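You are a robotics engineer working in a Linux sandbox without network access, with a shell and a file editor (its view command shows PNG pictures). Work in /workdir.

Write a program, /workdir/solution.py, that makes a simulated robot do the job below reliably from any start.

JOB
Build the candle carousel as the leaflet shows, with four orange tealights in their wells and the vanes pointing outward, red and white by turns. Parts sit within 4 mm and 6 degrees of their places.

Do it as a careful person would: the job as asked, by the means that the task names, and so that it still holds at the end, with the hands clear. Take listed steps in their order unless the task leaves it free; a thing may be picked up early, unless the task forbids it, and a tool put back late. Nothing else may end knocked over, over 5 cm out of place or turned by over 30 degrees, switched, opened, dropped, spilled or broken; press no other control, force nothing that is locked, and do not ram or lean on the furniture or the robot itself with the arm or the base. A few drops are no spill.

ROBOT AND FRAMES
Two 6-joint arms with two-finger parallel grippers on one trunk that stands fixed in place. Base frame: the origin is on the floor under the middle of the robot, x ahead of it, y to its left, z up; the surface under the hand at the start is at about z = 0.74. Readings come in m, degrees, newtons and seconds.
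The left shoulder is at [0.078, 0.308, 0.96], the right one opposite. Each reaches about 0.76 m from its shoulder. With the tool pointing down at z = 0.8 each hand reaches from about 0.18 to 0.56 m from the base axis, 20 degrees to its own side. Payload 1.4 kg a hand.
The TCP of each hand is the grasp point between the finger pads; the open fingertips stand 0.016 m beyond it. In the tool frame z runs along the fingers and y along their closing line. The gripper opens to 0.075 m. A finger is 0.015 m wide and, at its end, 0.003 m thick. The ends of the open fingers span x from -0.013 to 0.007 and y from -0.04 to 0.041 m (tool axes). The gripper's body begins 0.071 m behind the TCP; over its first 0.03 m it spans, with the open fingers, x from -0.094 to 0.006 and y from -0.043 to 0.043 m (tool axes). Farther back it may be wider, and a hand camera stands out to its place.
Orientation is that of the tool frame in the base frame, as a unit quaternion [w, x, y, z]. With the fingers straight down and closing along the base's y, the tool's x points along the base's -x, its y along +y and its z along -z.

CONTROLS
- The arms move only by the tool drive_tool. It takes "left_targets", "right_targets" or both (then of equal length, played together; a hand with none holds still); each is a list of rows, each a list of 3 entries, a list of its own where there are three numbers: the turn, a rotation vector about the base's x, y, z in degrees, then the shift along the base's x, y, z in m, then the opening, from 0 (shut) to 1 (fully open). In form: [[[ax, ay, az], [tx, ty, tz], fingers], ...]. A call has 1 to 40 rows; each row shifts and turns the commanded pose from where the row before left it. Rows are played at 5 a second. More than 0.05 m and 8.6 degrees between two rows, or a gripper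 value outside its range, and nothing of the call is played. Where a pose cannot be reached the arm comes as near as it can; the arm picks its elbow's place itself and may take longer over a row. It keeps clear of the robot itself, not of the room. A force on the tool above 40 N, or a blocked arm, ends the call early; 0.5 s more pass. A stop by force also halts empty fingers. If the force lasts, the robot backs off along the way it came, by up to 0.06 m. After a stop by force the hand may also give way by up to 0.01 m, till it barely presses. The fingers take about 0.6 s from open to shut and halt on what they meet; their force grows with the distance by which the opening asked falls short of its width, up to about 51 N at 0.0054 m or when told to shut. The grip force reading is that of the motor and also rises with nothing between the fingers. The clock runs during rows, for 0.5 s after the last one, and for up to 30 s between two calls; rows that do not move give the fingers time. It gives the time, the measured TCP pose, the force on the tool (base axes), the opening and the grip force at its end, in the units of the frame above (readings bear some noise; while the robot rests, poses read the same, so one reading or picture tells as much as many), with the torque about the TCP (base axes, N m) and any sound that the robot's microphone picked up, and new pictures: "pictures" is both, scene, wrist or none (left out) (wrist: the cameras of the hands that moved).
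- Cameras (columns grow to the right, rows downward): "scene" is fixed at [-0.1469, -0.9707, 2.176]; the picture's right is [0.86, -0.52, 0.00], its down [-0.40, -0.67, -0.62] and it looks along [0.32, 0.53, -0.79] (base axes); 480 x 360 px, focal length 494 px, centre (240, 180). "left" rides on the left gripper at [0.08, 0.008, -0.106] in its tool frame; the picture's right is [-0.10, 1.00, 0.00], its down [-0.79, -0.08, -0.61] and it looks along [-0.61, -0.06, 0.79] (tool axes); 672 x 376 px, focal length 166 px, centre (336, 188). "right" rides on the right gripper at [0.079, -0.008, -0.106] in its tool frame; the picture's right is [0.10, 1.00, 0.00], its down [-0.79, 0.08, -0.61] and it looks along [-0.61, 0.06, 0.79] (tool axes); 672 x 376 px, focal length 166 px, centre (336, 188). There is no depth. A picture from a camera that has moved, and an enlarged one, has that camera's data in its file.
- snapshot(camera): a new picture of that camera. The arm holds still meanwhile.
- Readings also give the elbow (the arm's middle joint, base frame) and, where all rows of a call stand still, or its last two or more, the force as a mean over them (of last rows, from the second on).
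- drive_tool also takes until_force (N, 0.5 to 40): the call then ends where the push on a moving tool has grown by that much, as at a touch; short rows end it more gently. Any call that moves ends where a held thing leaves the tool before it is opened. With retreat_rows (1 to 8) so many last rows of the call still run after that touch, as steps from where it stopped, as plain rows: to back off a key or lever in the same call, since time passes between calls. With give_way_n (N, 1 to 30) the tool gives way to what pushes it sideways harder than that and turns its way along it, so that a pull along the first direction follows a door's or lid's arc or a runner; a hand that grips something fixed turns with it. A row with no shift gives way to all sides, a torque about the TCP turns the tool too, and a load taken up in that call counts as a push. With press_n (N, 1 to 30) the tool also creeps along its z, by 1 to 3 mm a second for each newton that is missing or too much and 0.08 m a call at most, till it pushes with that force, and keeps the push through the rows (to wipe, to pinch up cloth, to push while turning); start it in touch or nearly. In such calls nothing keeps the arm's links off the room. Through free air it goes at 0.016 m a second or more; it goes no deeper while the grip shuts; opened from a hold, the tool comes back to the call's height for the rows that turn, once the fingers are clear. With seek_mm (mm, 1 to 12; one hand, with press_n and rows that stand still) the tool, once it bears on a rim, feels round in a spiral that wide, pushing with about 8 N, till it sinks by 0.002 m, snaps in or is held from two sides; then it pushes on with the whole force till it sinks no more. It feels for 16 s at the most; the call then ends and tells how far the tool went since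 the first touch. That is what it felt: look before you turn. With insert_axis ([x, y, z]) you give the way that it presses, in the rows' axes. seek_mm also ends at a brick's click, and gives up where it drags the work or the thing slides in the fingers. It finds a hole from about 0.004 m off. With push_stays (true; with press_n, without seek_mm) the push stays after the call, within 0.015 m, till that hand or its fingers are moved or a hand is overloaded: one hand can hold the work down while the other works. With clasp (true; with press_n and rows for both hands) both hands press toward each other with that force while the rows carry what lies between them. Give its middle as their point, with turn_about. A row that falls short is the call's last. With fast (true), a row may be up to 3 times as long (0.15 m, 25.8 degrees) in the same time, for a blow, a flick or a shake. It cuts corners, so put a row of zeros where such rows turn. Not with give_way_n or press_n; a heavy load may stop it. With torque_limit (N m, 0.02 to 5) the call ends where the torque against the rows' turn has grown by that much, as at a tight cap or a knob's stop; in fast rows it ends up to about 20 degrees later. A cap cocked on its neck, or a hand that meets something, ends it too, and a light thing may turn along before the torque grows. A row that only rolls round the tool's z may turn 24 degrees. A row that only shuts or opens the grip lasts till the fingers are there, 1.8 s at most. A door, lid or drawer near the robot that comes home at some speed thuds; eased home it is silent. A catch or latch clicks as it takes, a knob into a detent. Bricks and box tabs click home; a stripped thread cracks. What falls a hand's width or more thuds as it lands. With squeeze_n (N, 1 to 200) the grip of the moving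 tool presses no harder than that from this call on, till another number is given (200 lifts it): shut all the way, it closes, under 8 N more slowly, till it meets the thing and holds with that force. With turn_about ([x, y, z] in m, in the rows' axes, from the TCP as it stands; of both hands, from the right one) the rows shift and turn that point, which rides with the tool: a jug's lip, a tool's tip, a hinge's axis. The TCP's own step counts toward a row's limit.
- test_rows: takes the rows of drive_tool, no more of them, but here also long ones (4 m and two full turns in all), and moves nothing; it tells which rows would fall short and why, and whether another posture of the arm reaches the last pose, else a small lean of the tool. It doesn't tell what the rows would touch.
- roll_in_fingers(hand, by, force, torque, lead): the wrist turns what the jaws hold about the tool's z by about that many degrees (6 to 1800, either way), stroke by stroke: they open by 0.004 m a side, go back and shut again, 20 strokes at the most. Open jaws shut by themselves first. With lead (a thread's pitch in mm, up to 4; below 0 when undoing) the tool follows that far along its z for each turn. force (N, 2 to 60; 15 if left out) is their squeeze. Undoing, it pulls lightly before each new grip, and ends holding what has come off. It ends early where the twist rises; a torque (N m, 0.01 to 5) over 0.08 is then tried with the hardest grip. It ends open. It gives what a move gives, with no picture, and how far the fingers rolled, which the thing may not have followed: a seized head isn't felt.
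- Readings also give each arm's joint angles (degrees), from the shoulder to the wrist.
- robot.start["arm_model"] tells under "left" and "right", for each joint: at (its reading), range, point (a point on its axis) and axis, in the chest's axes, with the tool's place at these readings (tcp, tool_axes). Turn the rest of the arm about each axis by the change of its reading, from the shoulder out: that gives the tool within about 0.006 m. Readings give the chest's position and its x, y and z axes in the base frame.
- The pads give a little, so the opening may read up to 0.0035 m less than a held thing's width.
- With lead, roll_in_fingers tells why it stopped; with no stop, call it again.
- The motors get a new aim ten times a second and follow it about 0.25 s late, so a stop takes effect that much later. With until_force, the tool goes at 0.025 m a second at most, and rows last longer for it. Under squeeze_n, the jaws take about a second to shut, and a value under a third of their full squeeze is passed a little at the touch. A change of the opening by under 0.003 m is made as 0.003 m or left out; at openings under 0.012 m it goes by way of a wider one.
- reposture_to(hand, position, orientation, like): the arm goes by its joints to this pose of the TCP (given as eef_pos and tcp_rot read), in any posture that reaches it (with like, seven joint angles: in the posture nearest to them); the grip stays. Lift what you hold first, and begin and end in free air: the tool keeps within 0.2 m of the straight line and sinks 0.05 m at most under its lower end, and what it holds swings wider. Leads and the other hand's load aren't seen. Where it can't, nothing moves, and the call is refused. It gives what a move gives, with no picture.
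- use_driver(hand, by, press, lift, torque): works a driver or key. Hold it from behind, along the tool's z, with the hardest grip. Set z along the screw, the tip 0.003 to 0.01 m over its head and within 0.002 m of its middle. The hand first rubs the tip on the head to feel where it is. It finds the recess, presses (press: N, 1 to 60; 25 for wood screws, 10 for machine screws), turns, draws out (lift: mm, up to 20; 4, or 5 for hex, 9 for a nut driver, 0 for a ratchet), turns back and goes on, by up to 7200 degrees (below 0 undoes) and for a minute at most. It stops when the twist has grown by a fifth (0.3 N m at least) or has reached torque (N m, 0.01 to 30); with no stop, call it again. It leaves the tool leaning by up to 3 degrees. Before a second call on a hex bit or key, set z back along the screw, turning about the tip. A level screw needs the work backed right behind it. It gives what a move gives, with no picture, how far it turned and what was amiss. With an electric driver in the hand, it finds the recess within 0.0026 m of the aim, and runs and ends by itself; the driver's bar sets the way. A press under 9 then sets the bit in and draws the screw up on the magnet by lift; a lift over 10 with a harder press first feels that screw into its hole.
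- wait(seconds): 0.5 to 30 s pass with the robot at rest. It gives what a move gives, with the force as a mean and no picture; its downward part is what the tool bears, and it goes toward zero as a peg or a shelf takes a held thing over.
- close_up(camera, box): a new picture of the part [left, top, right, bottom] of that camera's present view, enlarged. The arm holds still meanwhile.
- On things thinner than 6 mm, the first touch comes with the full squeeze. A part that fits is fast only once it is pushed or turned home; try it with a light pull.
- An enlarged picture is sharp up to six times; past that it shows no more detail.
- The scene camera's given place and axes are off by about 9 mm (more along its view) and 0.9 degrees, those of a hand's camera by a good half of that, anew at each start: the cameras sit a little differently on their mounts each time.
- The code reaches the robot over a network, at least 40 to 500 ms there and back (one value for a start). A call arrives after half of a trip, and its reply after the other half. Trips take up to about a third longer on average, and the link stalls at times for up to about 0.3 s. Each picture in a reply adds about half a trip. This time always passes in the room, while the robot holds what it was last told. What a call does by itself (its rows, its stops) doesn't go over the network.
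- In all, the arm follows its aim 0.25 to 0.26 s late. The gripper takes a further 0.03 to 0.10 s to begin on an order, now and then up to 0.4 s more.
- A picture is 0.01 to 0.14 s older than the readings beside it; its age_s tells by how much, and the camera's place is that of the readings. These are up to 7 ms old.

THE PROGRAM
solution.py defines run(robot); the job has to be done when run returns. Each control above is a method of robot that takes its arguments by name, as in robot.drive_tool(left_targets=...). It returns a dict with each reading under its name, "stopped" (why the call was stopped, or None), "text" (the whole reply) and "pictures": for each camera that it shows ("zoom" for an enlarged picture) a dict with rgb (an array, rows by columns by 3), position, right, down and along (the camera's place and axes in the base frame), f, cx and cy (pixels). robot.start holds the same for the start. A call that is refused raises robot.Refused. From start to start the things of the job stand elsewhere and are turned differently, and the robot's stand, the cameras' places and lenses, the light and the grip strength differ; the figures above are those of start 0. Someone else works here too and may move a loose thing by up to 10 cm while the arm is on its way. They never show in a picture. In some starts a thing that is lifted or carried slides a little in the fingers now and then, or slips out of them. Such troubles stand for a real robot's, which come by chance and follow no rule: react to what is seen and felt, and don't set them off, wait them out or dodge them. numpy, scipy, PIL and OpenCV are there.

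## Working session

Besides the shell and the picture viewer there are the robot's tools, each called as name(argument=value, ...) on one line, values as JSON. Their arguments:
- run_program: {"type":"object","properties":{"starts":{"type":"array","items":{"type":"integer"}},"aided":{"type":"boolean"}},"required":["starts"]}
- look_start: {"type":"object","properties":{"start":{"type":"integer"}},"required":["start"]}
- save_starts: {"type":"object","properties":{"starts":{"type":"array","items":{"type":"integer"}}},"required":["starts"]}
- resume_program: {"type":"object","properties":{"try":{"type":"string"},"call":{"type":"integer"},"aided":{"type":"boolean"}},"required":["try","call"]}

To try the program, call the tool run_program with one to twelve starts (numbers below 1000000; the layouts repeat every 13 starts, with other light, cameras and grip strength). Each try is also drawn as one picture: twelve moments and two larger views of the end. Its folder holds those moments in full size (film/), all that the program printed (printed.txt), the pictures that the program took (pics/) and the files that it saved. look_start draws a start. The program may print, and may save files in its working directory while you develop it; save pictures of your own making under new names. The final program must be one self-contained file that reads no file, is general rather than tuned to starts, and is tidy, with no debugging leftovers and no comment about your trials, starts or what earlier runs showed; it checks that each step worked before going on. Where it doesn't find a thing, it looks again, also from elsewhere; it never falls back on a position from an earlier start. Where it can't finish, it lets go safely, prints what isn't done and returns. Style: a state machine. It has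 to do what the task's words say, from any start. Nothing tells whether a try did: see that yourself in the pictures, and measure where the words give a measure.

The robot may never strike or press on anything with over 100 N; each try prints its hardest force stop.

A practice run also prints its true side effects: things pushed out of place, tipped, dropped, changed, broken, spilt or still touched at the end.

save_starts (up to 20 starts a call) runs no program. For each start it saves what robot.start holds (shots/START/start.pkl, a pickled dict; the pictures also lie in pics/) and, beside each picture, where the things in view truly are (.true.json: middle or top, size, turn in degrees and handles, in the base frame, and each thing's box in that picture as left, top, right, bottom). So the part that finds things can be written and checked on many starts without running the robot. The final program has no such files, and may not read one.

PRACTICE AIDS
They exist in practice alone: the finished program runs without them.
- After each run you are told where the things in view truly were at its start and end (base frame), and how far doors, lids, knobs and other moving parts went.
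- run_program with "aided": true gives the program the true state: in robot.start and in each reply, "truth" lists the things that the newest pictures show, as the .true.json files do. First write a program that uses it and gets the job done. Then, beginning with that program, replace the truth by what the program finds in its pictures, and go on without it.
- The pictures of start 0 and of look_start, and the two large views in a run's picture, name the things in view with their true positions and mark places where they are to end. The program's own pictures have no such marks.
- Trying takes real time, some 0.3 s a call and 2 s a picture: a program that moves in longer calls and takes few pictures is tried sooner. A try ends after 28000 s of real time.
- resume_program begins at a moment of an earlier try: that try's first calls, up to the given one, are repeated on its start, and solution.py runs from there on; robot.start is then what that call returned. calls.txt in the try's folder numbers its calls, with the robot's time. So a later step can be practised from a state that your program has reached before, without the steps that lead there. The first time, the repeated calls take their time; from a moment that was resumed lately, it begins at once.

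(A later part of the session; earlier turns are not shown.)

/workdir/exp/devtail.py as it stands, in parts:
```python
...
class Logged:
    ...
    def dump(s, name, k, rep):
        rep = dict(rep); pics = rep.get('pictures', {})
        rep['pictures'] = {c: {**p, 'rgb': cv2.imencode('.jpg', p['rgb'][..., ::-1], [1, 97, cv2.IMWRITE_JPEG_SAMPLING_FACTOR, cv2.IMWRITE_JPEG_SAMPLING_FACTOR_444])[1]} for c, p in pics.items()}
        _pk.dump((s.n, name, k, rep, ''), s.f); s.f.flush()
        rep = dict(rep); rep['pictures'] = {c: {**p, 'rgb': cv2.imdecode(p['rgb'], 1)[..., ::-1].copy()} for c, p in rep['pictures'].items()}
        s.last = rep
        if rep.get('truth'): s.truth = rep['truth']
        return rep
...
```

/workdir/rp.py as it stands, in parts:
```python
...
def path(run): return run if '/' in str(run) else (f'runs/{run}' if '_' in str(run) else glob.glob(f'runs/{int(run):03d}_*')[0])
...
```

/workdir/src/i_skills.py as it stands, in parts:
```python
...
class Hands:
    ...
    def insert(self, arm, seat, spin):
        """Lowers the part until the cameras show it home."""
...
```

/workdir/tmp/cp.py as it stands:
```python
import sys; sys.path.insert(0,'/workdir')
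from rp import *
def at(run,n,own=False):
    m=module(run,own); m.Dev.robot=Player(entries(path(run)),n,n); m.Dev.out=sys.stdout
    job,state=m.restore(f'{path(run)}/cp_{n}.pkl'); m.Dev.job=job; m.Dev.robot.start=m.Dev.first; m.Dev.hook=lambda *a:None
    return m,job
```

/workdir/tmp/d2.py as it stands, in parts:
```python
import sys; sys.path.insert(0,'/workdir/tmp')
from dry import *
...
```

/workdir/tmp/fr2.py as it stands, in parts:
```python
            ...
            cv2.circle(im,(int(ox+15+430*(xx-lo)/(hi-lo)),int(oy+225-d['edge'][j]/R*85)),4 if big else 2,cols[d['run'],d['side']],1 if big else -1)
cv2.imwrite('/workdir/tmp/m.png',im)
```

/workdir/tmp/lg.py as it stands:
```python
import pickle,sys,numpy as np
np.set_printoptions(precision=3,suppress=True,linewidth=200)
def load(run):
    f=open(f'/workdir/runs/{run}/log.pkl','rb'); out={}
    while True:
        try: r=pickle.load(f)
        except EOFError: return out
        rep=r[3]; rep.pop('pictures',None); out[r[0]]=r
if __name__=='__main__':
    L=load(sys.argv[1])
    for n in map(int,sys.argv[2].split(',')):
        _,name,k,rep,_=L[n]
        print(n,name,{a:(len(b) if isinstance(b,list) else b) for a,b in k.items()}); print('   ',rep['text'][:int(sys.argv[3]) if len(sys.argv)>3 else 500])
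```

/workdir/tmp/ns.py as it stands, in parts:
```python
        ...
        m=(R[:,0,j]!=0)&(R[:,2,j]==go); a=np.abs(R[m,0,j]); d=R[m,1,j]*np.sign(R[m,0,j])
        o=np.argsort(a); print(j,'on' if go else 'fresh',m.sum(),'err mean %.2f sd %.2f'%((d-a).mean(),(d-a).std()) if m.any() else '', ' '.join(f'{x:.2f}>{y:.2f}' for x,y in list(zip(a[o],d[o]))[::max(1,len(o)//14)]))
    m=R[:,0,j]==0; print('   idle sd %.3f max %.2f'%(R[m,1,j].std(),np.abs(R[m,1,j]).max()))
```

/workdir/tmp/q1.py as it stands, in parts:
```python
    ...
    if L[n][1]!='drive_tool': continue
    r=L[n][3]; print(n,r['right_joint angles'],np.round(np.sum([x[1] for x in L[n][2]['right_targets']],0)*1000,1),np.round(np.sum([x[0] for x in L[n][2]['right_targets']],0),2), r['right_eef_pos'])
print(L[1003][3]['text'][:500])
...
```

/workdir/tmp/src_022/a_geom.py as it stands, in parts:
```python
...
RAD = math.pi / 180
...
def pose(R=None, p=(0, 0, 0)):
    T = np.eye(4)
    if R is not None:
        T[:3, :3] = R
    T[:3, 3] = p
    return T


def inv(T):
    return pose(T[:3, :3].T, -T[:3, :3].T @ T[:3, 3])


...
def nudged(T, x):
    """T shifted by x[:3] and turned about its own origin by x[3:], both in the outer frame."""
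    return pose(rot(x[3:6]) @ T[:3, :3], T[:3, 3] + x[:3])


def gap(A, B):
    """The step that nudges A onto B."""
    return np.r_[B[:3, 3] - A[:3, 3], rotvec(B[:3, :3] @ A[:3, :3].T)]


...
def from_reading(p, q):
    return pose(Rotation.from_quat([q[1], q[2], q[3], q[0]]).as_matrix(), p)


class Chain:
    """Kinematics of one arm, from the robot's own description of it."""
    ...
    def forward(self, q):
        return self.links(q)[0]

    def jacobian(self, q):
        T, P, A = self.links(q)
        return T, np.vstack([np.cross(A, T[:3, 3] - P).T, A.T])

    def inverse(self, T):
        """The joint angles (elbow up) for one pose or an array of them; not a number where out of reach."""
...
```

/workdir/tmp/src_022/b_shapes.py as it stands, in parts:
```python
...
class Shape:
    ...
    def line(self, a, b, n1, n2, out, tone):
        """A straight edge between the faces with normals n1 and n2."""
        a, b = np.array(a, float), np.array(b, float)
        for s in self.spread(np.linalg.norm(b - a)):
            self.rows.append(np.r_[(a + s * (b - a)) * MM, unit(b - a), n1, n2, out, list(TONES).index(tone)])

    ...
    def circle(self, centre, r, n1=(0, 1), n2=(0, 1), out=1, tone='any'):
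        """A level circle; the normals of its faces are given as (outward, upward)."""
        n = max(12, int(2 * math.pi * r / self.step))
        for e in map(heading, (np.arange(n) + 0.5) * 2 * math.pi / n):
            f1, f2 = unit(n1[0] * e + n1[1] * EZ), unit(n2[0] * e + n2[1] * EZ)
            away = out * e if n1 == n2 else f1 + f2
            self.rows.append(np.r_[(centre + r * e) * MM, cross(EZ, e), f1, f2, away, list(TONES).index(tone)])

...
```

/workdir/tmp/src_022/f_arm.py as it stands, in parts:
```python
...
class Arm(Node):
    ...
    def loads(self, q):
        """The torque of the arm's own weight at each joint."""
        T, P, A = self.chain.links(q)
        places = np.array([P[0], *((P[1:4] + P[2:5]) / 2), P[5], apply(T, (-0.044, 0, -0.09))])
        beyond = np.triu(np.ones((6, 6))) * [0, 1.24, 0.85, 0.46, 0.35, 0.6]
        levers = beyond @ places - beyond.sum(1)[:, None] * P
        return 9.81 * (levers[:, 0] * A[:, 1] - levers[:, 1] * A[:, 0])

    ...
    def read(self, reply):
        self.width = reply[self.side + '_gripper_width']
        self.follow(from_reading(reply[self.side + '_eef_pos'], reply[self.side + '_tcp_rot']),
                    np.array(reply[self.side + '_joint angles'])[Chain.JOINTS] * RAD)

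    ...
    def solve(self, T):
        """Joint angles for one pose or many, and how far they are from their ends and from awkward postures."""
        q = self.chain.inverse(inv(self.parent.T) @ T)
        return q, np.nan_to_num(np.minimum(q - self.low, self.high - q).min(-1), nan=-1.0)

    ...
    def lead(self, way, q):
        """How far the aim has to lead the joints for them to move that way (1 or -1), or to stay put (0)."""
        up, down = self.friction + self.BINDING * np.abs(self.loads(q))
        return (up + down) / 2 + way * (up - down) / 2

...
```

```bash
cd /workdir && cat > tmp/a1.py <<'E'
import sys,re; sys.path.insert(0,'/workdir/tmp')
from cp import *
from lg import load
import matplotlib; matplotlib.use('Agg'); import matplotlib.pyplot as plt
runs=sys.argv[1:]
fig,ax=plt.subplots(len(runs),2,figsize=(18,3.2*len(runs)),squeeze=False)
for r,run in enumerate(runs):
    m,job=at(run,0); L=load(run)
    for n,e in L.items():
        t=e[3].get('text','')
        for l in t.split('\n'):
            if 'reach' in l or 'short' in l: print(run,n,l[:200])
    for c,arm in enumerate(job.scene.arms):
        X=[];N=[];E=[]
        for l in open(f'runs/{run}/notes.txt'):
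            g=re.match(r'(\d+) move '+arm.side+r' \[(.*)\] \[(.*)\]',l)
            if g:
                n=int(g[1]); res=np.array(g[3].split(),float)*m.RAD
                q=np.array(L[n][3][arm.side+'_joint angles'])[m.Chain.JOINTS]*m.RAD
                X.append(m.gap(arm.chain.forward(q-res),arm.chain.forward(q))[:3]*1e3);N.append(n);E.append(q[2]/m.RAD)
        ax[r,c].plot(N,X,'.-',lw=.5); ax[r,c].plot(N,np.array(E)/20-12,'k.'); ax[r,c].set_ylim(-12,8); ax[r,c].set_title(run+arm.side); ax[r,c].grid()
plt.tight_layout(); plt.savefig('tmp/m.png',dpi=70)
E
./py tmp/a1.py 024_start0 024_start4 024_start7 024_start8 024_start10
```

```text
Traceback (most recent call last):
  File "/workdir/tmp/a1.py", line 4, in <module>
    import matplotlib; matplotlib.use('Agg'); import matplotlib.pyplot as plt
    ^^^^^^^^^^^^^^^^^
ModuleNotFoundError: No module named 'matplotlib'
```

```bash
cd /workdir && cat > tmp/a1.py <<'E'
import sys,re; sys.path.insert(0,'/workdir/tmp')
from cp import *
from lg import load
import cv2
runs=sys.argv[1:]
img=np.full((200*len(runs),1500,3),255,np.uint8)
for r,run in enumerate(runs):
    m,job=at(run,0); L=load(run)
    for n,e in L.items():
        t=e[3].get('text','')
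        for l in t.split('\n'):
            if 'reach' in l or 'short' in l: print(run,n,l[:160])
    for c,arm in enumerate(job.scene.arms):
        P=lambda n,v:(int(c*750+n*0.7),int(r*200+100-np.clip(v,-9.5,9.5)*10))
        for v in (-5,0,5): cv2.line(img,P(0,v),P(1050,v),(200,200,200) if v else (0,0,0))
        cv2.putText(img,run+arm.side,P(0,8),0,.5,(0,0,0))
        for l in open(f'runs/{run}/notes.txt'):
            g=re.match(r'(\d+) move '+arm.side+r' \[(.*)\] \[(.*)\]',l)
            if g:
                n=int(g[1]); res=np.array(g[3].split(),float)*m.RAD
                q=np.array(L[n][3][arm.side+'_joint angles'])[m.Chain.JOINTS]*m.RAD
                x=m.gap(arm.chain.forward(q-res),arm.chain.forward(q))[:3]*1e3
                for k,col in enumerate([(0,0,255),(0,160,0),(255,0,0)]): cv2.circle(img,P(n,x[k]),2,col,-1)
cv2.imwrite('tmp/m.png',img)
E
./py tmp/a1.py 024_start0 024_start4 024_start7 024_start8 024_start10
```

```text
024_start0 929 right hand out of reach, approached as far as the arm can: row 6 (row 6: joint 4 at its end (1 is at the shoulder); short by 0.005 m and 0.0 degrees)
024_start0 942 right hand out of reach, approached as far as the arm can: row 8 (row 8: the arm would meet the robot's body; short by 0.014 m and 5.0 degrees)
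024_start0 949 right hand out of reach, approached as far as the arm can: row 2 (row 2: the arm would meet the robot's body; short by 0.003 m and 2.0 degrees)
024_start0 950 right hand out of reach, approached as far as the arm can: row 1 (row 1: the arm would meet the robot's body; short by 0.005 m and 2.0 degrees)
024_start0 951 right hand out of reach, approached as far as the arm can: row 1 (row 1: the arm would meet the robot's body; short by 0.004 m and 2.0 degrees)
024_start0 952 right hand out of reach, approached as far as the arm can: row 1 (row 1: the arm would meet the robot's body; short by 0.004 m and 2.0 degrees)
024_start0 1099 left hand out of reach, approached as far as the arm can: row 17 (row 17: the arm would meet the robot's body; short by 0.004 m and 1.0 degrees)
024_start4 779 right hand out of reach, approached as far as the arm can: row 1 (row 1: the arm is stretched; short by 0.007 m and 1.0 degrees)
024_start4 917 right hand out of reach, approached as far as the arm can: row 1 (row 1: joint 4 at its end (1 is at the shoulder); short by 0.037 m and 4.0 degrees)
024_start4 922 right hand out of reach, approached as far as the arm can: row 1 (row 1: joint 4 at its end (1 is at the shoulder); short by 0.043 m and 2.0 degrees)
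024_start7 999 right hand out of reach, approached as far as the arm can: row 1 (row 1: the arm can't take that pose from this posture; short by 0.008 m and 1.0 degrees)
```

View /workdir/tmp/m.png

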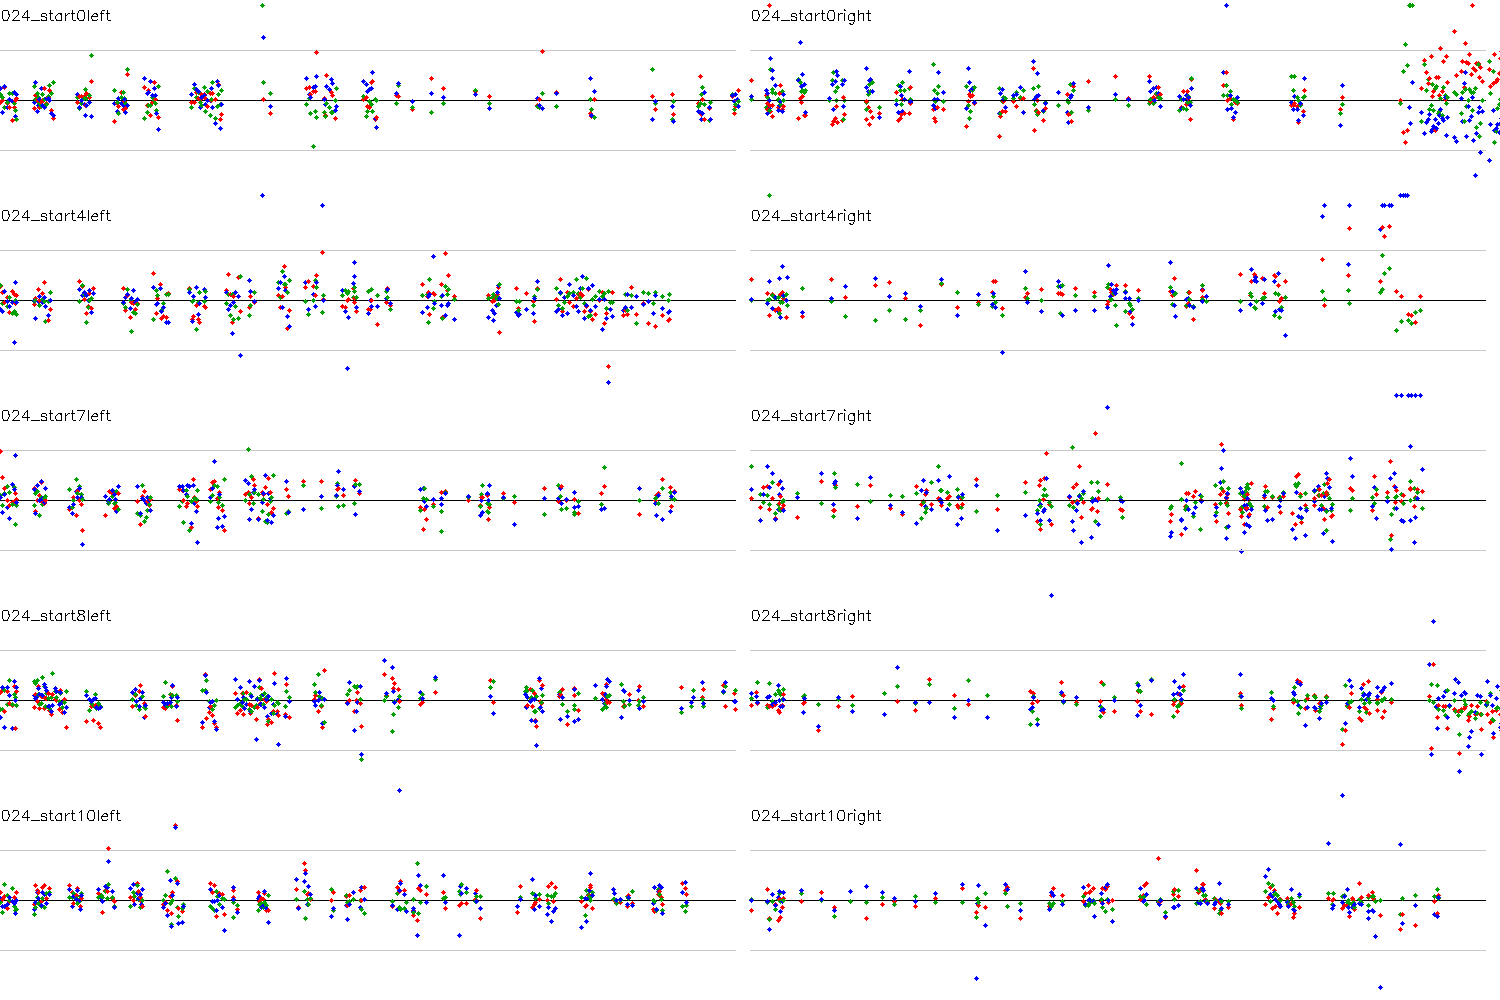

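```bash
cd /workdir && cat > tmp/a2.py <<'E'
import sys,re; sys.path.insert(0,'/workdir/tmp')
from cp import *
from lg import load
np.set_printoptions(precision=2,suppress=True,linewidth=200)
data={}
for run in sys.argv[1:]:
    m,job=at(run,0); L=load(run); RAD=m.RAD
    for arm in job.scene.arms:
        s=arm.side; rep=L[0][3]
        T=arm.chain.forward(arm.aim); rows=[]; last=arm.motors.copy()
        moves={int(l.split()[0]) for l in open(f'runs/{run}/notes.txt') if ' move '+s in l}
        for n in sorted(L):
            _,name,k,rep,_=L[n]
            if name!='drive_tool' or s+'_targets' not in k: continue
            if 'out of reach' in rep['text'] or rep['stopped']: break
            Ts=[]
            for r in k[s+'_targets']:
                T=m.nudged(T,np.r_[r[1],np.array(r[0])*RAD]); Ts.append(T)
            arm.read(rep); q=arm.motors.copy()
            if n in moves and len(Ts)>5:
                aim=arm.chain.inverse(Ts[-2]); prev=arm.chain.inverse(Ts[-7] if len(Ts)>6 else Ts[0])
                way=np.sign(aim-prev)*(np.abs(aim-prev)>0.3*RAD)*(np.abs(q-last)>2*RAD)
                rows.append((n,aim,q,way,arm.loads(q),np.linalg.inv(arm.chain.jacobian(q)[1])))
            last=q
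        data[run,s]=rows
import pickle; pickle.dump(data,open('tmp/a2.pkl','wb'))
E
./py tmp/a2.py 024_start0 024_start4 024_start7 024_start8 024_start10
cat > tmp/a3.py <<'E'
import pickle,numpy as np
np.set_printoptions(precision=2,suppress=True,linewidth=200)
D=pickle.load(open('tmp/a2.pkl','rb')); RAD=np.pi/180
U=np.repeat([1e-3,RAD],3)
for key,rows in D.items():
    A=[];b=[];W=[]
    for n,aim,q,way,load,Ji in rows:
        sd=np.sqrt(0.12**2+((Ji[:,:3]*0.6e-3/RAD)**2).sum(1))
        for j in range(6):
            if way[j]:
                a=np.zeros(6+12+12); a[:6]=-Ji[j]*U/RAD; k=j+6*(way[j]<0); a[6+k]=1; a[18+k]=abs(load[j])
                A.append(a);b.append((aim[j]-q[j])/RAD);W.append(1/sd[j])
    A,b,W=map(np.array,(A,b,W))
    prior=np.r_[np.zeros(6),[0.57, 0.39, 0.36, 1.03, 1.25, 0.84,-0.51, -0.35, -0.82, -1.13, -1.19, -0.86],[0, 0.12, 0.12, 0.37, 0, 0,0, -0.2, -0.11, -0.2, 0, 0]]
    ps=np.r_[[5]*3,[1]*3,[0.4]*12,[0.05]*12]
    w=W.copy()
    for it in range(5):
        N=A.T@(A*w[:,None]**2)+np.diag(1/ps**2)
        x=prior+np.linalg.solve(N,A.T@(w**2*(b-A@prior)))
        r=(b-A@x)*W; w=W/np.sqrt(1+(r/2)**2)
    print(key,len(rows),'offset',x[:6],'sd',np.sqrt(np.diag(np.linalg.inv(N)))[:6],'rms',np.median(np.abs(r))*1.48)
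    print('     up',x[6:12],'down',x[12:18],'bind',x[19:22],x[25:28])
E
./py tmp/a3.py
```

```text
('024_start0', 'left') 73 offset [-0.43  1.14 -0.96  0.04  0.13  0.05] sd [0.34 0.33 0.28 0.06 0.07 0.06] rms 1.0404120649348825
     up [0.63 0.55 0.31 0.9  1.22 0.67] down [-0.69 -0.21 -0.73 -1.1  -1.18 -0.8 ] bind [0.1  0.11 0.35] [-0.2  -0.09 -0.21]
('024_start0', 'right') 59 offset [-0.51  0.12  0.06  0.    0.09 -0.05] sd [0.32 0.36 0.27 0.06 0.06 0.05] rms 1.1031101263772203
     up [0.63 0.17 0.46 1.03 1.18 0.93] down [-0.61 -0.35 -0.71 -0.91 -1.02 -0.78] bind [0.12 0.15 0.34] [-0.22 -0.1  -0.21]
('024_start4', 'left') 154 offset [-0.11  0.42 -1.88  0.01 -0.03  0.05] sd [0.22 0.17 0.21 0.03 0.04 0.03] rms 1.3355640879381765
     up [0.5  0.32 0.39 0.75 1.22 1.04] down [-0.6  -0.32 -0.57 -1.28 -1.26 -0.82] bind [0.14 0.12 0.35] [-0.19 -0.12 -0.22]
('024_start4', 'right') 72 offset [ 1.01  0.14  0.41 -0.04  0.11 -0.04] sd [0.36 0.31 0.34 0.04 0.05 0.06] rms 1.2484945438587098
     up [0.58 0.63 0.36 1.11 1.07 1.14] down [-0.53 -0.45 -0.78 -1.16 -0.88 -0.93] bind [0.1  0.11 0.37] [-0.2  -0.1  -0.22]
('024_start7', 'left') 67 offset [ 0.05 -0.47  1.25 -0.1  -0.09 -0.16] sd [0.36 0.37 0.33 0.06 0.07 0.08] rms 1.2544518562108231
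     up [0.62 0.1  0.18 1.3  0.93 0.6 ] down [-0.56 -0.88 -0.93 -1.01 -1.2  -0.91] bind [0.16 0.07 0.38] [-0.15 -0.11 -0.2 ]
('024_start7', 'right') 97 offset [-0.75  0.96 -0.93 -0.16  0.07 -0.18] sd [0.27 0.26 0.29 0.04 0.05 0.04] rms 1.7485057446394503
     up [ 0.68 -0.03  0.44  1.11  1.47  0.77] down [-0.58 -0.6  -0.68 -1.02 -1.04 -0.73] bind [0.15 0.08 0.34] [-0.18 -0.1  -0.24]
('024_start8', 'left') 163 offset [-0.92  0.73  1.06 -0.02 -0.06 -0.07] sd [0.19 0.17 0.19 0.03 0.04 0.04] rms 1.0397712845102112
     up [0.56 0.16 0.21 1.36 1.03 0.87] down [-0.48 -0.8  -0.75 -1.25 -1.07 -0.86] bind [0.14 0.11 0.36] [-0.16 -0.1  -0.23]
('024_start8', 'right') 115 offset [-1.55  0.67  0.06 -0.1   0.03  0.19] sd [0.25 0.23 0.25 0.03 0.04 0.04] rms 1.2487500155408353
     up [0.71 0.16 0.61 1.03 1.31 0.81] down [-0.35 -0.98 -0.73 -1.11 -0.92 -1.1 ] bind [0.15 0.08 0.34] [-0.13 -0.12 -0.19]
('024_start10', 'left') 142 offset [-0.64 -0.23 -0.14  0.14  0.12  0.04] sd [0.19 0.18 0.19 0.03 0.04 0.04] rms 0.9631025135660405
     up [0.56 0.2  0.56 1.2  1.43 0.81] down [-0.56 -0.55 -0.66 -1.25 -1.23 -0.76] bind [0.15 0.11 0.34] [-0.18 -0.11 -0.21]
('024_start10', 'right') 107 offset [-0.52 -0.7   0.2  -0.06  0.07 -0.03] sd [0.26 0.22 0.24 0.03 0.04 0.04] rms 0.9850018814177667
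     up [0.66 0.36 0.2  1.05 1.34 0.86] down [-0.69 -0.46 -0.59 -1.24 -1.1  -0.61] bind [0.12 0.15 0.34] [-0.2  -0.12 -0.22]
```

```bash
cd /workdir && cat > tmp/a4.py <<'E'
import sys,re; sys.path.insert(0,'/workdir/tmp')
from cp import *
from lg import load
np.set_printoptions(precision=2,suppress=True,linewidth=200)
run,s,a,b=sys.argv[1],sys.argv[2],int(sys.argv[3]),int(sys.argv[4])
m,job=at(run,0); L=load(run); RAD=m.RAD; U=np.repeat([1e-3,RAD],3)
arm=[x for x in job.scene.arms if x.side==s][0]
T=arm.chain.forward(arm.aim)
for n in sorted(L):
    _,name,k,rep,_=L[n]
    if name!='drive_tool' or s+'_targets' not in k: continue
    for r in k[s+'_targets']: T=m.nudged(T,np.r_[r[1],np.array(r[0])*RAD])
    if a<=n<=b:
        q=np.array(rep[s+'_joint angles'])[m.Chain.JOINTS]*RAD
        R=m.from_reading(rep[s+'_eef_pos'],rep[s+'_tcp_rot'])
        print(n,'q',q/RAD,'model',(m.gap(arm.chain.forward(q),R)/U)[:3],'cmd-q',(arm.chain.inverse(T)-q)/RAD,'load',arm.loads(q)[1:4])
E
./py tmp/a4.py 024_start4 right 740 779; ./py tmp/a4.py 024_start7 right 560 600
```

```text
748 q [ 44.5  15.2 125.7 -49.6  85.8 -22.2] model [ 0.23 -0.62  0.12] cmd-q [ 0.14 -0.5   0.45 -0.19  0.22 -0.64] load [7.   5.05 1.43]
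749 q [ 43.8   8.4 133.9 -51.1  85.6 -22.1] model [-0.3   0.18  0.6 ] cmd-q [ 0.29 -0.57  0.5  -0.33 -0.05 -0.11] load [6.07 4.98 1.43]
750 q [-16.   -9.6 101.9  78.   88.9  -2.9] model [-0.54  0.24  0.09] cmd-q [-0.34 -0.87  0.37  0.04 -0.04 -0.5 ] load [3.53 4.78 0.33]
754 q [-16.   -9.7 101.9  78.   88.9  -2.9] model [-0.33  0.21 -0.06] cmd-q [-0.34 -0.77  0.37  0.04 -0.04 -0.5 ] load [3.52 4.78 0.33]
755 q [ 30.1  12.  135.6 -58.3  49.5 -67.8] model [ 0.07  0.04 -0.19] cmd-q [-0.13 -0.32  0.8  -1.06 -0.24  0.22] load [6.11 4.56 1.29]
757 q [ 32.2  15.  132.6 -58.3  51.6 -68.3] model [-0.15 -0.15 -0.26] cmd-q [ 0.04 -0.38  0.02 -0.36 -0.13  0.19] load [6.51 4.58 1.3 ]
759 q [ 33.8  17.2 129.7 -57.7  53.3 -68. ] model [-0.16 -0.4   0.2 ] cmd-q [-0.15 -0.57  0.14 -0.32 -0.46 -0.14] load [6.83 4.63 1.31]
760 q [ 33.8  17.2 129.7 -57.8  53.3 -68.1] model [-0.   -0.2   0.22] cmd-q [-0.15 -0.57  0.14 -0.22 -0.46 -0.04] load [6.83 4.63 1.31]
765 q [42.6 54.7 38.6 41.8 78.4 -8.5] model [ 0.19 -0.36  0.37] cmd-q [ 0.05 -2.12  2.19 -1.36  0.18  0.06] load [11.62  5.53  1.06]
771 q [42.6 56.5 37.2 43.7 77.8 -8.5] model [-0.51 -0.29 -0.42] cmd-q [ 0.    0.32  1.64  0.18 -0.71  0.01] load [11.71  5.49  1.02]
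772 q [42.6 56.8 34.9 44.7 77.7 -8.4] model [ 0.34 -0.59  0.57] cmd-q [-0.03 -3.76  2.63 -1.28  0.1   1.06] load [11.72  5.48  1.04]
773 q [42.6 58.7 32.6 47.1 77.5 -8.5] model [ 0.31 -0.4   0.18] cmd-q [-0.09 -0.1   2.56 -0.65 -0.74  0.08] load [11.81  5.44  1.01]
774 q [42.6 58.6 29.6 48.1 77.5 -8.5] model [ 0.4  -0.68  0.51] cmd-q [-0.09 -3.37  3.26 -1.34  0.   -0.02] load [11.78  5.42  1.04]
775 q [42.6 61.8 26.2 51.1 77.5 -8.6] model [ 0.29 -0.35 -0.39] cmd-q [-0.11 -0.67  3.64 -1.05  0.02  0.09] load [11.94  5.36  0.99]
776 q [42.5 61.9 21.7 52.6 77.5 -8.5] model [-0.42 -0.06  0.4 ] cmd-q [ 0.01 -3.58  4.72 -1.82  0.01 -0.09] load [11.89  5.31  1.04]
777 q [42.5 65.2 19.3 55.5 77.5 -8.6] model [-0.6   0.13  0.43] cmd-q [-0.02 -0.21  2.53 -0.52 -0.01  0.08] load [12.04  5.26  0.98]
778 q [42.5 65.1 17.6 55.6 77.5 -8.5] model [-0.03 -0.01  0.03] cmd-q [-0.01 -3.38  1.73 -1.92 -0.   -0.07] load [12.01  5.25  1.01]
779 q [42.5 65.1 17.7 55.5 77.5 -8.5] model [-0.55  0.18  0.04] cmd-q [-0.04  2.07 -0.23  1.8  -0.94 -0.01] load [12.01  5.25  1.01]
560 q [ 28.7  48.3  51.1  45.5  55.4 -52.9] model [-0.27 -0.55  0.43] cmd-q [-0.26 -0.58 -0.49 -0.59 -0.23 -0.03] load [10.93  5.36  0.84]
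561 q [ 28.7  48.3  51.4  45.4  55.7 -51.8] model [-0.26 -0.16 -0.74] cmd-q [-0.25 -0.59 -0.57  0.43  0.73  0.59] load [10.93  5.36  0.83]
562 q [ 28.7  47.5  52.1  45.6  55.7 -51.9] model [ 0.07 -0.38  0.06] cmd-q [-0.22 -2.04 -0.96  0.09 -0.24 -1.14] load [10.86  5.36  0.83]
563 q [ 28.6  47.3  52.8  44.2  55.7 -52. ] model [-0.28 -0.16  0.32] cmd-q [-0.14  1.93 -0.99 -0.44 -0.23 -0.04] load [10.86  5.38  0.85]
564 q [ 28.5  47.2  52.7  44.1  55.7 -52. ] model [ 0.22 -0.06  0.11] cmd-q [-0.11 -0.46 -0.18  0.41 -0.25 -0.11] load [10.86  5.38  0.85]
567 q [ 28.4  47.3  52.8  43.9  55.6 -50.9] model [-0.66 -0.06 -0.32] cmd-q [-0.1   1.67 -0.36  0.5  -0.16  0.6 ] load [10.86  5.38  0.85]
568 q [ 28.6  47.2  52.8  44.   55.7 -50.1] model [ 0.12 -0.49  0.2 ] cmd-q [-0.38 -0.43 -0.24  0.23 -0.32  0.34] load [10.86  5.38  0.85]
569 q [ 28.6  47.3  52.9  43.9  55.7 -50. ] model [-0.62  0.1   0.22] cmd-q [-0.26  1.64 -0.39  0.39 -0.24 -0.23] load [10.86  5.38  0.85]
570 q [ 28.6  47.3  53.2  44.1  55.7 -50.1] model [-0.1   0.02  0.1 ] cmd-q [-0.18 -0.56 -0.57  0.12 -0.23 -1.13] load [10.86  5.37  0.84]
571 q [ 28.6  47.3  53.2  44.   55.6 -51.8] model [-0.41  0.01 -0.2 ] cmd-q [-0.2  -0.53 -0.29  0.37 -1.64 -1.49] load [10.86  5.38  0.84]
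572 q [ 28.7  47.2  53.4  44.   55.5 -51.9] model [ 0.35 -0.41 -0.31] cmd-q [-0.29 -0.42 -0.46  0.29 -1.84 -0.01] load [10.85  5.37  0.84]
573 q [ 28.7  47.3  53.5  44.   55.2 -52. ] model [-0.15 -0.47  0.2 ] cmd-q [-0.26 -0.59 -0.39  0.23 -1.79 -1.33] load [10.85  5.37  0.84]
574 q [ 28.7  46.9  53.7  44.1  55.3 -53. ] model [-0.47 -0.28  0.34] cmd-q [-0.24 -2.42 -0.47  0.21 -0.34 -1.39] load [10.82  5.37  0.84]
575 q [ 28.6  46.6  54.1  43.6  55.2 -53.1] model [ 0.03 -0.69 -0.02] cmd-q [-0.11 -0.28 -0.66 -0.87 -0.15 -0.03] load [10.8   5.38  0.85]
576 q [ 28.6  46.6  54.   43.6  55.2 -53.1] model [ 0.14 -0.55 -0.26] cmd-q [-0.27 -0.54 -0.17  0.3  -0.21 -0.1 ] load [10.8   5.38  0.85]
579 q [ 28.5  46.7  54.4  42.6  55.2 -53. ] model [-0.29  0.23  0.09] cmd-q [-0.1   1.61 -0.61 -0.19 -0.21 -0.18] load [10.82  5.39  0.86]
580 q [ 28.5  46.9  54.2  43.3  55.2 -53. ] model [-0.08 -0.49 -0.34] cmd-q [-0.17 -0.73 -0.09  1.55 -0.22 -0.15] load [10.83  5.38  0.84]
581 q [ 28.6  46.1  55.2  43.3  55.3 -53. ] model [-0.37  0.12  0.35] cmd-q [-0.35 -1.91 -1.26  0.29 -0.34 -0.15] load [10.75  5.38  0.84]
582 q [ 28.7  46.2  56.1  41.9  55.2 -52.3] model [-0.12 -0.43 -0.1 ] cmd-q [-0.29  1.57 -1.19 -0.56 -0.15  0.58] load [10.77  5.39  0.85]
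583 q [ 28.7  47.3  53.4  43.8  55.2 -52.2] model [-0.21 -0.36  0.05] cmd-q [-0.24  1.63 -1.79  2.16 -0.24 -0.23] load [10.86  5.38  0.84]
584 q [ 28.7  47.4  53.   44.6  55.2 -52.2] model [ 0.14 -0.32  0.14] cmd-q [-0.23 -0.65  0.13 -0.5  -0.21 -0.11] load [10.86  5.36  0.83]
587 q [ 28.7  47.5  53.1  43.6  55.5 -52.2] model [-0.34  0.06  0.69] cmd-q [-0.18 -0.7  -0.36 -0.48  0.7  -0.1 ] load [10.88  5.38  0.85]
588 q [ 28.8  47.2  52.9  43.9  55.4 -52.2] model [ 0.25 -0.5  -0.22] cmd-q [-0.29 -2.49 -0.1   1.87 -0.13 -0.12] load [10.86  5.38  0.85]
589 q [ 28.7  47.2  53.2  44.5  55.4 -52.2] model [-0.41 -0.18  0.26] cmd-q [-0.16 -0.5  -0.58  1.69 -0.22 -0.11] load [10.84  5.37  0.84]
590 q [ 28.6  47.2  53.1  44.1  55.4 -52.2] model [-0.13  0.31 -0.45] cmd-q [-0.11 -0.57 -0.17 -1.1  -0.23 -0.1 ] load [10.85  5.38  0.84]
591 q [ 28.6  47.2  53.1  43.7  55.4 -52.2] model [-0.07 -0.17 -0.44] cmd-q [-0.18 -0.47 -0.29  0.63 -0.24 -0.13] load [10.86  5.38  0.85]
594 q [ 28.6  47.2  53.1  43.9  55.4 -52.2] model [ 0.05 -0.33 -0.24] cmd-q [-0.17 -0.58 -0.23  1.87 -0.23 -0.1 ] load [10.85  5.38  0.85]
595 q [ 28.5  47.3  53.4  44.   55.4 -52.2] model [-0.24 -0.05  0.43] cmd-q [-0.14 -0.61 -0.58  2.06 -0.23 -0.11] load [10.85  5.37  0.84]
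596 q [ 28.5  47.1  53.4  44.   55.4 -52.2] model [-0.27 -0.46 -0.31] cmd-q [-0.2  -2.57 -0.29  0.3  -0.23 -0.11] load [10.84  5.38  0.84]
597 q [ 28.5  47.2  54.   43.1  55.3 -52.2] model [-0.22 -0.33 -0.28] cmd-q [-0.23 -0.63 -0.85  1.22 -0.1  -0.12] load [10.85  5.38  0.85]
599 q [ 28.6  47.2  54.1  43.   55.3 -52.2] model [-0.05 -0.77 -0.04] cmd-q [-0.33 -0.52 -0.36  0.39 -0.24 -0.13] load [10.85  5.38  0.85]
600 q [ 28.7  47.   50.1  47.5  55.4 -52.2] model [-0.08 -0.08  0.04] cmd-q [-0.26  0.1  -2.1   1.17 -0.29 -0.02] load [10.81  5.35  0.84]
```

```bash
cd /workdir && cat > tmp/a5.py <<'E'
import sys,re; sys.path.insert(0,'/workdir/tmp')
from cp import *
from lg import load
import cv2
runs=sys.argv[1:]
img=np.full((200*len(runs),1500,3),255,np.uint8)
allx=[]
for r,run in enumerate(runs):
    m,job=at(run,0); L=load(run); RAD=m.RAD
    for c,arm in enumerate(job.scene.arms):
        s=arm.side; T=arm.chain.forward(arm.aim); last=arm.motors.copy()
        P=lambda n,v:(int(c*750+n*0.7),int(r*200+100-np.clip(v,-4.7,4.7)*20))
        for v in (-2,0,2): cv2.line(img,P(0,v),P(1050,v),(200,200,200) if v else (0,0,0))
        cv2.putText(img,run+arm.side,P(0,4),0,.5,(0,0,0))
        moves={int(l.split()[0]) for l in open(f'runs/{run}/notes.txt') if ' move '+s in l}
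        nud={int(l.split()[0]) for l in open(f'runs/{run}/notes.txt') if ' nudge ' in l}
        ser=[]
        for n in sorted(L):
            _,name,k,rep,_=L[n]
            if name!='drive_tool' or s+'_targets' not in k: continue
            if 'out of reach' in rep['text'] or rep['stopped']: break
            Ts=[]
            for row in k[s+'_targets']:
                T=m.nudged(T,np.r_[row[1],np.array(row[0])*RAD]); Ts.append(T)
            arm.read(rep); q=arm.motors.copy(); d=q-last; last=q
            if n in moves and len(Ts)>6:
                aim=arm.chain.inverse(Ts[-2]); way=np.sign(aim-arm.chain.inverse(Ts[-7]))[2]
                if abs(d[2])<2*RAD or way!=np.sign(d[2]): continue
            elif n in nud and abs(d[2])>0.3*RAD:
                aim=arm.chain.inverse(Ts[-1]); way=np.sign(d[2])
            else: continue
            x=(q+arm.lead(way,q)-aim)[2]*0.258*np.sin((q[2]-13.8*RAD)/2)*1e3
            if np.isnan(x): continue
            cv2.circle(img,P(n,x),2,(255,0,0) if q[2]>70*RAD else (0,0,255),-1); ser.append((n,x,n in nud,q[2]/RAD))
        a=np.array(ser); x=a[:,1].clip(-4,4); x=x-x.mean()
        print(run,s,len(x),'mean %.2f sd %.2f'%(a[:,1].mean(),x.std()),'auto',[round(float((x[:-k]*x[k:]).mean()/x.var()),2) for k in (1,2,3,5,10,20)])
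cv2.imwrite('tmp/m.png',img)
E
./py tmp/a5.py 024_start0 024_start4 024_start7 024_start8 024_start10
```

```text
024_start0 left 51 mean 0.59 sd 0.93 auto [0.21, 0.01, -0.02, -0.15, -0.2, -0.22]
024_start0 right 97 mean -1.79 sd 1.48 auto [0.68, 0.62, 0.58, 0.44, 0.43, 0.24]
024_start4 left 133 mean 1.07 sd 1.23 auto [0.51, 0.38, 0.4, 0.28, 0.18, 0.07]
024_start4 right 75 mean -1.32 sd 1.35 auto [0.12, 0.13, 0.19, 0.15, 0.06, 0.08]
024_start7 left 55 mean 0.92 sd 1.41 auto [0.58, 0.31, 0.3, 0.35, 0.05, -0.18]
024_start7 right 153 mean 0.51 sd 1.86 auto [0.55, 0.49, 0.42, 0.41, 0.11, 0.2]
024_start8 left 115 mean 0.63 sd 1.14 auto [0.25, 0.21, 0.23, 0.21, 0.01, 0.09]
024_start8 right 116 mean 0.58 sd 1.37 auto [0.34, 0.21, 0.21, 0.11, 0.24, 0.14]
024_start10 left 101 mean -0.42 sd 0.72 auto [0.29, 0.06, 0.08, -0.09, 0.02, -0.07]
024_start10 right 100 mean -0.05 sd 1.20 auto [0.52, 0.46, 0.32, 0.34, 0.26, -0.05]
```

View /workdir/tmp/m.png

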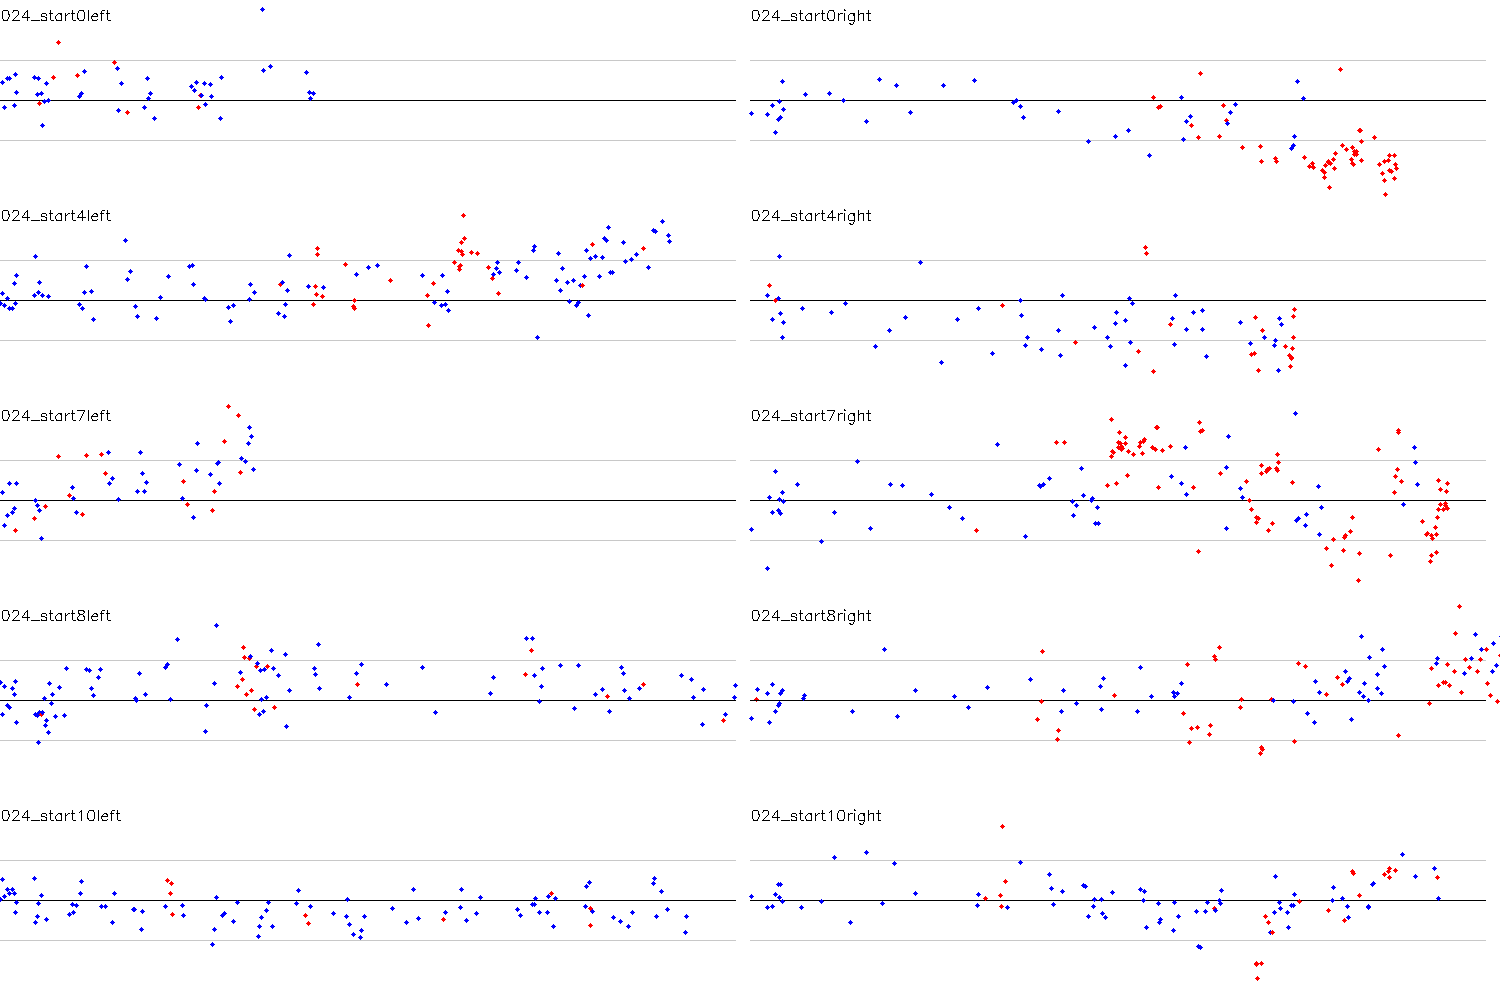

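```bash
cd /workdir && sed -n 20,23p runs/024_start7/calls.txt | cut -c1-600; sed -e 's/T=m.nudged(T,np.r_\[row\[1\],np.array(row\[0\])\*RAD\])/T=m.nudged(T,np.r_[np.round(row[1],int(os.environ["A"])),np.round(row[0],int(os.environ["B"]))*RAD])/; s/^import sys,re/import os,sys,re/' tmp/a5.py > tmp/a6.py; for A in 3 4 5; do echo A=$A; A=$A B=9 ./py tmp/a6.py 024_start0 024_start7; done
```

```text
20 43.2 s drive_tool
21 43.4 s close_up
22 47.8 s drive_tool
23 48.1 s close_up
A=3
024_start0 left 51 mean 9.00 sd 1.57 auto [0.89, 0.77, 0.7, 0.59, 0.31, -0.29]
024_start0 right 96 mean 3.58 sd 2.09 auto [0.83, 0.83, 0.7, 0.54, 0.41, 0.05]
024_start7 left 54 mean 6.28 sd 1.82 auto [0.82, 0.53, 0.31, 0.08, 0.15, -0.17]
024_start7 right 145 mean -2.40 sd 2.76 auto [0.68, 0.59, 0.48, 0.38, -0.05, -0.13]
A=4
024_start0 left 51 mean 0.13 sd 0.90 auto [0.17, 0.04, -0.0, -0.19, -0.08, -0.18]
024_start0 right 97 mean -1.46 sd 1.25 auto [0.55, 0.52, 0.5, 0.33, 0.29, 0.06]
024_start7 left 55 mean 0.34 sd 1.16 auto [0.34, -0.02, 0.02, 0.13, -0.13, -0.28]
024_start7 right 142 mean 0.68 sd 1.66 auto [0.42, 0.37, 0.28, 0.27, -0.08, 0.07]
A=5
024_start0 left 51 mean 0.64 sd 0.91 auto [0.2, -0.0, -0.03, -0.15, -0.18, -0.19]
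024_start0 right 97 mean -1.82 sd 1.50 auto [0.69, 0.63, 0.59, 0.46, 0.44, 0.25]
024_start7 left 55 mean 0.84 sd 1.40 auto [0.57, 0.3, 0.29, 0.34, 0.04, -0.18]
024_start7 right 153 mean 0.56 sd 1.87 auto [0.55, 0.49, 0.42, 0.41, 0.11, 0.21]
```

```bash
cd /workdir && cat > tmp/a7.py <<'E'
import sys,re,pickle,os; sys.path.insert(0,'/workdir/tmp')
from cp import *
from lg import load
from scipy.spatial.transform import Rotation as Rot
np.set_printoptions(precision=2,suppress=True,linewidth=200)
RAD=np.pi/180
D=[]
for run in ['024_start0','024_start4','024_start7','024_start8','024_start10']:
    m,job=at(run,0); L=load(run)
    for arm in job.scene.arms:
        s=arm.side; T0=arm.chain.forward(arm.aim); last=arm.motors.copy(); calls=[]
        moves={int(l.split()[0]) for l in open(f'runs/{run}/notes.txt') if ' move '+s in l}
        T=T0
        for n in sorted(L):
            _,name,k,rep,_=L[n]
            if name!='drive_tool' or s+'_targets' not in k: continue
            if 'out of reach' in rep['text'] or rep['stopped']: break
            rows=np.array([np.r_[r[1],r[0]] for r in k[s+'_targets']]); Ts=[]
            for r in rows: T=m.nudged(T,np.r_[r[:3],r[3:]*RAD]); Ts.append(T)
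            arm.read(rep); q=arm.motors.copy(); d=q-last; last=q; way=None
            if n in moves and len(Ts)>6:
                e=arm.chain.inverse(Ts[-2])-arm.chain.inverse(Ts[-7]); way=np.sign(e)*(np.abs(e)>0.3*RAD)*(np.abs(d)>2*RAD)*(np.sign(e)==np.sign(d))
            calls.append((rows,way,q,arm.loads(q),np.linalg.inv(arm.chain.jacobian(q)[1])))
        D.append((arm.chain,T0,calls))
def score(rowf,stepf,callf):
    out=[]
    for chain,T0,calls in D:
        T=callf(T0.copy()); A=[];b=[];W=[]
        for rows,way,q,load,Ji in calls:
            Ts=[]
            for r in rowf(rows): T=stepf(m.nudged(T,np.r_[r[:3],r[3:]*RAD])); Ts.append(T)
            T=callf(T)
            if way is None: continue
            aim=chain.inverse(Ts[-2])
            for j in range(6):
                if way[j] and np.isfinite(aim[j]):
                    a=np.zeros(24); k=j+6*(way[j]<0); a[k]=1; a[12+k]=abs(load[j]); A.append(a); b.append((aim[j]-q[j])/RAD)
        A,b=np.array(A),np.array(b)
        prior=np.r_[[0.57, 0.39, 0.36, 1.03, 1.25, 0.84,-0.51, -0.35, -0.82, -1.13, -1.19, -0.86],[0, 0.12, 0.12, 0.37, 0, 0,0, -0.2, -0.11, -0.2, 0, 0]]
        ps=np.r_[[0.4]*12,[0.05]*12]; w=np.full(len(b),1/0.15)
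        for it in range(4):
            x=prior+np.linalg.solve(A.T@(A*w[:,None]**2)+np.diag(1/ps**2),A.T@(w**2*(b-A@prior))); r=b-A@x; w=1/0.15/np.sqrt(1+(r/0.3)**2)
        out.append(np.mean(np.minimum(np.abs(r),0.8)))
    return np.array(out)
I=lambda x:x
def rr(a,b): return lambda rows:np.c_[np.round(rows[:,:3],a),np.round(rows[:,3:],b)]
def rq(a,b):
    def f(T):
        return m.pose(Rot.from_quat(np.round(Rot.from_matrix(T[:3,:3]).as_quat(),b)).as_matrix(),np.round(T[:3,3],a))
    return f
H={'none':(I,I,I),'row4,9':(rr(4,9),I,I),'row4,2':(rr(4,2),I,I),'row4,1':(rr(4,1),I,I),'row4,3':(rr(4,3),I,I),'row9,2':(rr(9,2),I,I),'row9,1':(rr(9,1),I,I),'call4,9':(I,I,rq(4,9)),'call4,4':(I,I,rq(4,4)),'step4,4':(I,rq(4,4),I)}
for k,h in H.items():
    s=score(*h); print(k,s*100,round(s.mean()*100,2))
E
./py tmp/a7.py
```

```text
none [16.78 18.94 21.97 22.11 21.78 29.75 17.77 21.66 15.57 17.07] 20.34
row4,9 [15.68 18.48 18.   18.92 18.34 27.72 14.68 18.63 13.   14.89] 17.83
row4,2 [15.1  17.05 17.1  17.79 16.89 26.45 13.42 14.46 11.89 12.56] 16.27
row4,1 [36.37 46.52 39.61 37.71 37.51 41.84 54.75 41.86 43.46 45.49] 42.51
row4,3 [15.73 18.6  18.12 18.92 18.26 27.75 14.77 18.39 12.98 15.07] 17.86
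row9,2 [16.74 17.38 22.58 21.48 18.34 28.49 17.75 20.62 14.68 14.  ] 19.21
row9,1 [36.96 46.4  39.27 38.6  40.07 43.65 53.73 43.43 43.15 47.25] 43.25
call4,9 [17.53 19.26 21.17 22.97 20.91 30.4  17.02 23.23 14.46 17.06] 20.4
call4,4 [17.73 18.89 21.3  23.02 21.2  30.03 17.63 23.57 14.98 16.03] 20.44
step4,4 [18.58 21.13 21.83 18.51 17.58 29.36 18.08 22.16 14.51 14.13] 19.59
```

```bash
cd /workdir && sed -i '/^H={/,$d' tmp/a7.py && cat >> tmp/a7.py <<'E'
R=rr(4,2)
H={'row4,2':(R,I,I),'+call4,9':(R,I,rq(4,9)),'+call9,4':(R,I,rq(9,4)),'+call9,5':(R,I,rq(9,5)),'+step9,4':(R,rq(9,4),I),'+step9,5':(R,rq(9,5),I),'+call9,3':(R,I,rq(9,3))}
for k,h in H.items():
    s=score(*h); print(k,s*100,round(s.mean()*100,2))
E
./py tmp/a7.py; A=4 B=2 ./py tmp/a6.py 024_start0 024_start4 024_start7 024_start8 024_start10
```

```text
row4,2 [15.1  17.05 17.1  17.79 16.89 26.45 13.42 14.46 11.89 12.56] 16.27
+call4,9 [15.1  17.06 17.11 17.77 16.88 26.5  13.42 14.47 11.87 12.55] 16.27
+call9,4 [15.28 17.56 17.91 17.65 17.42 25.73 13.71 14.56 12.19 12.61] 16.46
+call9,5 [15.11 17.02 17.17 17.82 16.93 26.49 13.43 14.46 11.88 12.55] 16.28
+step9,4 [14.71 17.21 21.08 22.11 16.66 29.16 13.99 16.81 14.78 17.19] 18.37
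+step9,5 [15.11 17.23 17.01 17.84 16.86 26.37 13.45 14.49 11.91 12.64] 16.29
+call9,3 [22.23 24.88 39.25 23.06 17.56 33.26 29.51 40.39 23.54 21.31] 27.5
024_start0 left 51 mean 0.32 sd 0.86 auto [0.16, 0.02, -0.06, -0.23, -0.05, -0.18]
024_start0 right 97 mean -1.16 sd 1.07 auto [0.41, 0.42, 0.41, 0.19, 0.15, -0.03]
024_start4 left 133 mean -0.08 sd 0.91 auto [0.2, 0.04, 0.15, 0.06, 0.05, 0.02]
024_start4 right 73 mean -0.09 sd 1.19 auto [-0.03, -0.07, 0.08, 0.08, 0.01, 0.09]
024_start7 left 55 mean 0.08 sd 1.12 auto [0.26, -0.13, -0.04, 0.07, -0.2, -0.36]
024_start7 right 142 mean 0.77 sd 1.62 auto [0.41, 0.33, 0.26, 0.27, -0.1, 0.07]
024_start8 left 115 mean 0.04 sd 0.85 auto [-0.19, -0.01, -0.08, -0.02, -0.17, 0.04]
024_start8 right 116 mean -0.10 sd 1.02 auto [0.14, 0.06, -0.14, -0.31, 0.05, 0.03]
024_start10 left 101 mean -0.01 sd 0.56 auto [0.05, -0.03, 0.03, -0.09, -0.1, -0.13]
024_start10 right 100 mean -0.07 sd 0.91 auto [0.35, 0.18, 0.11, 0.04, -0.04, -0.14]
```

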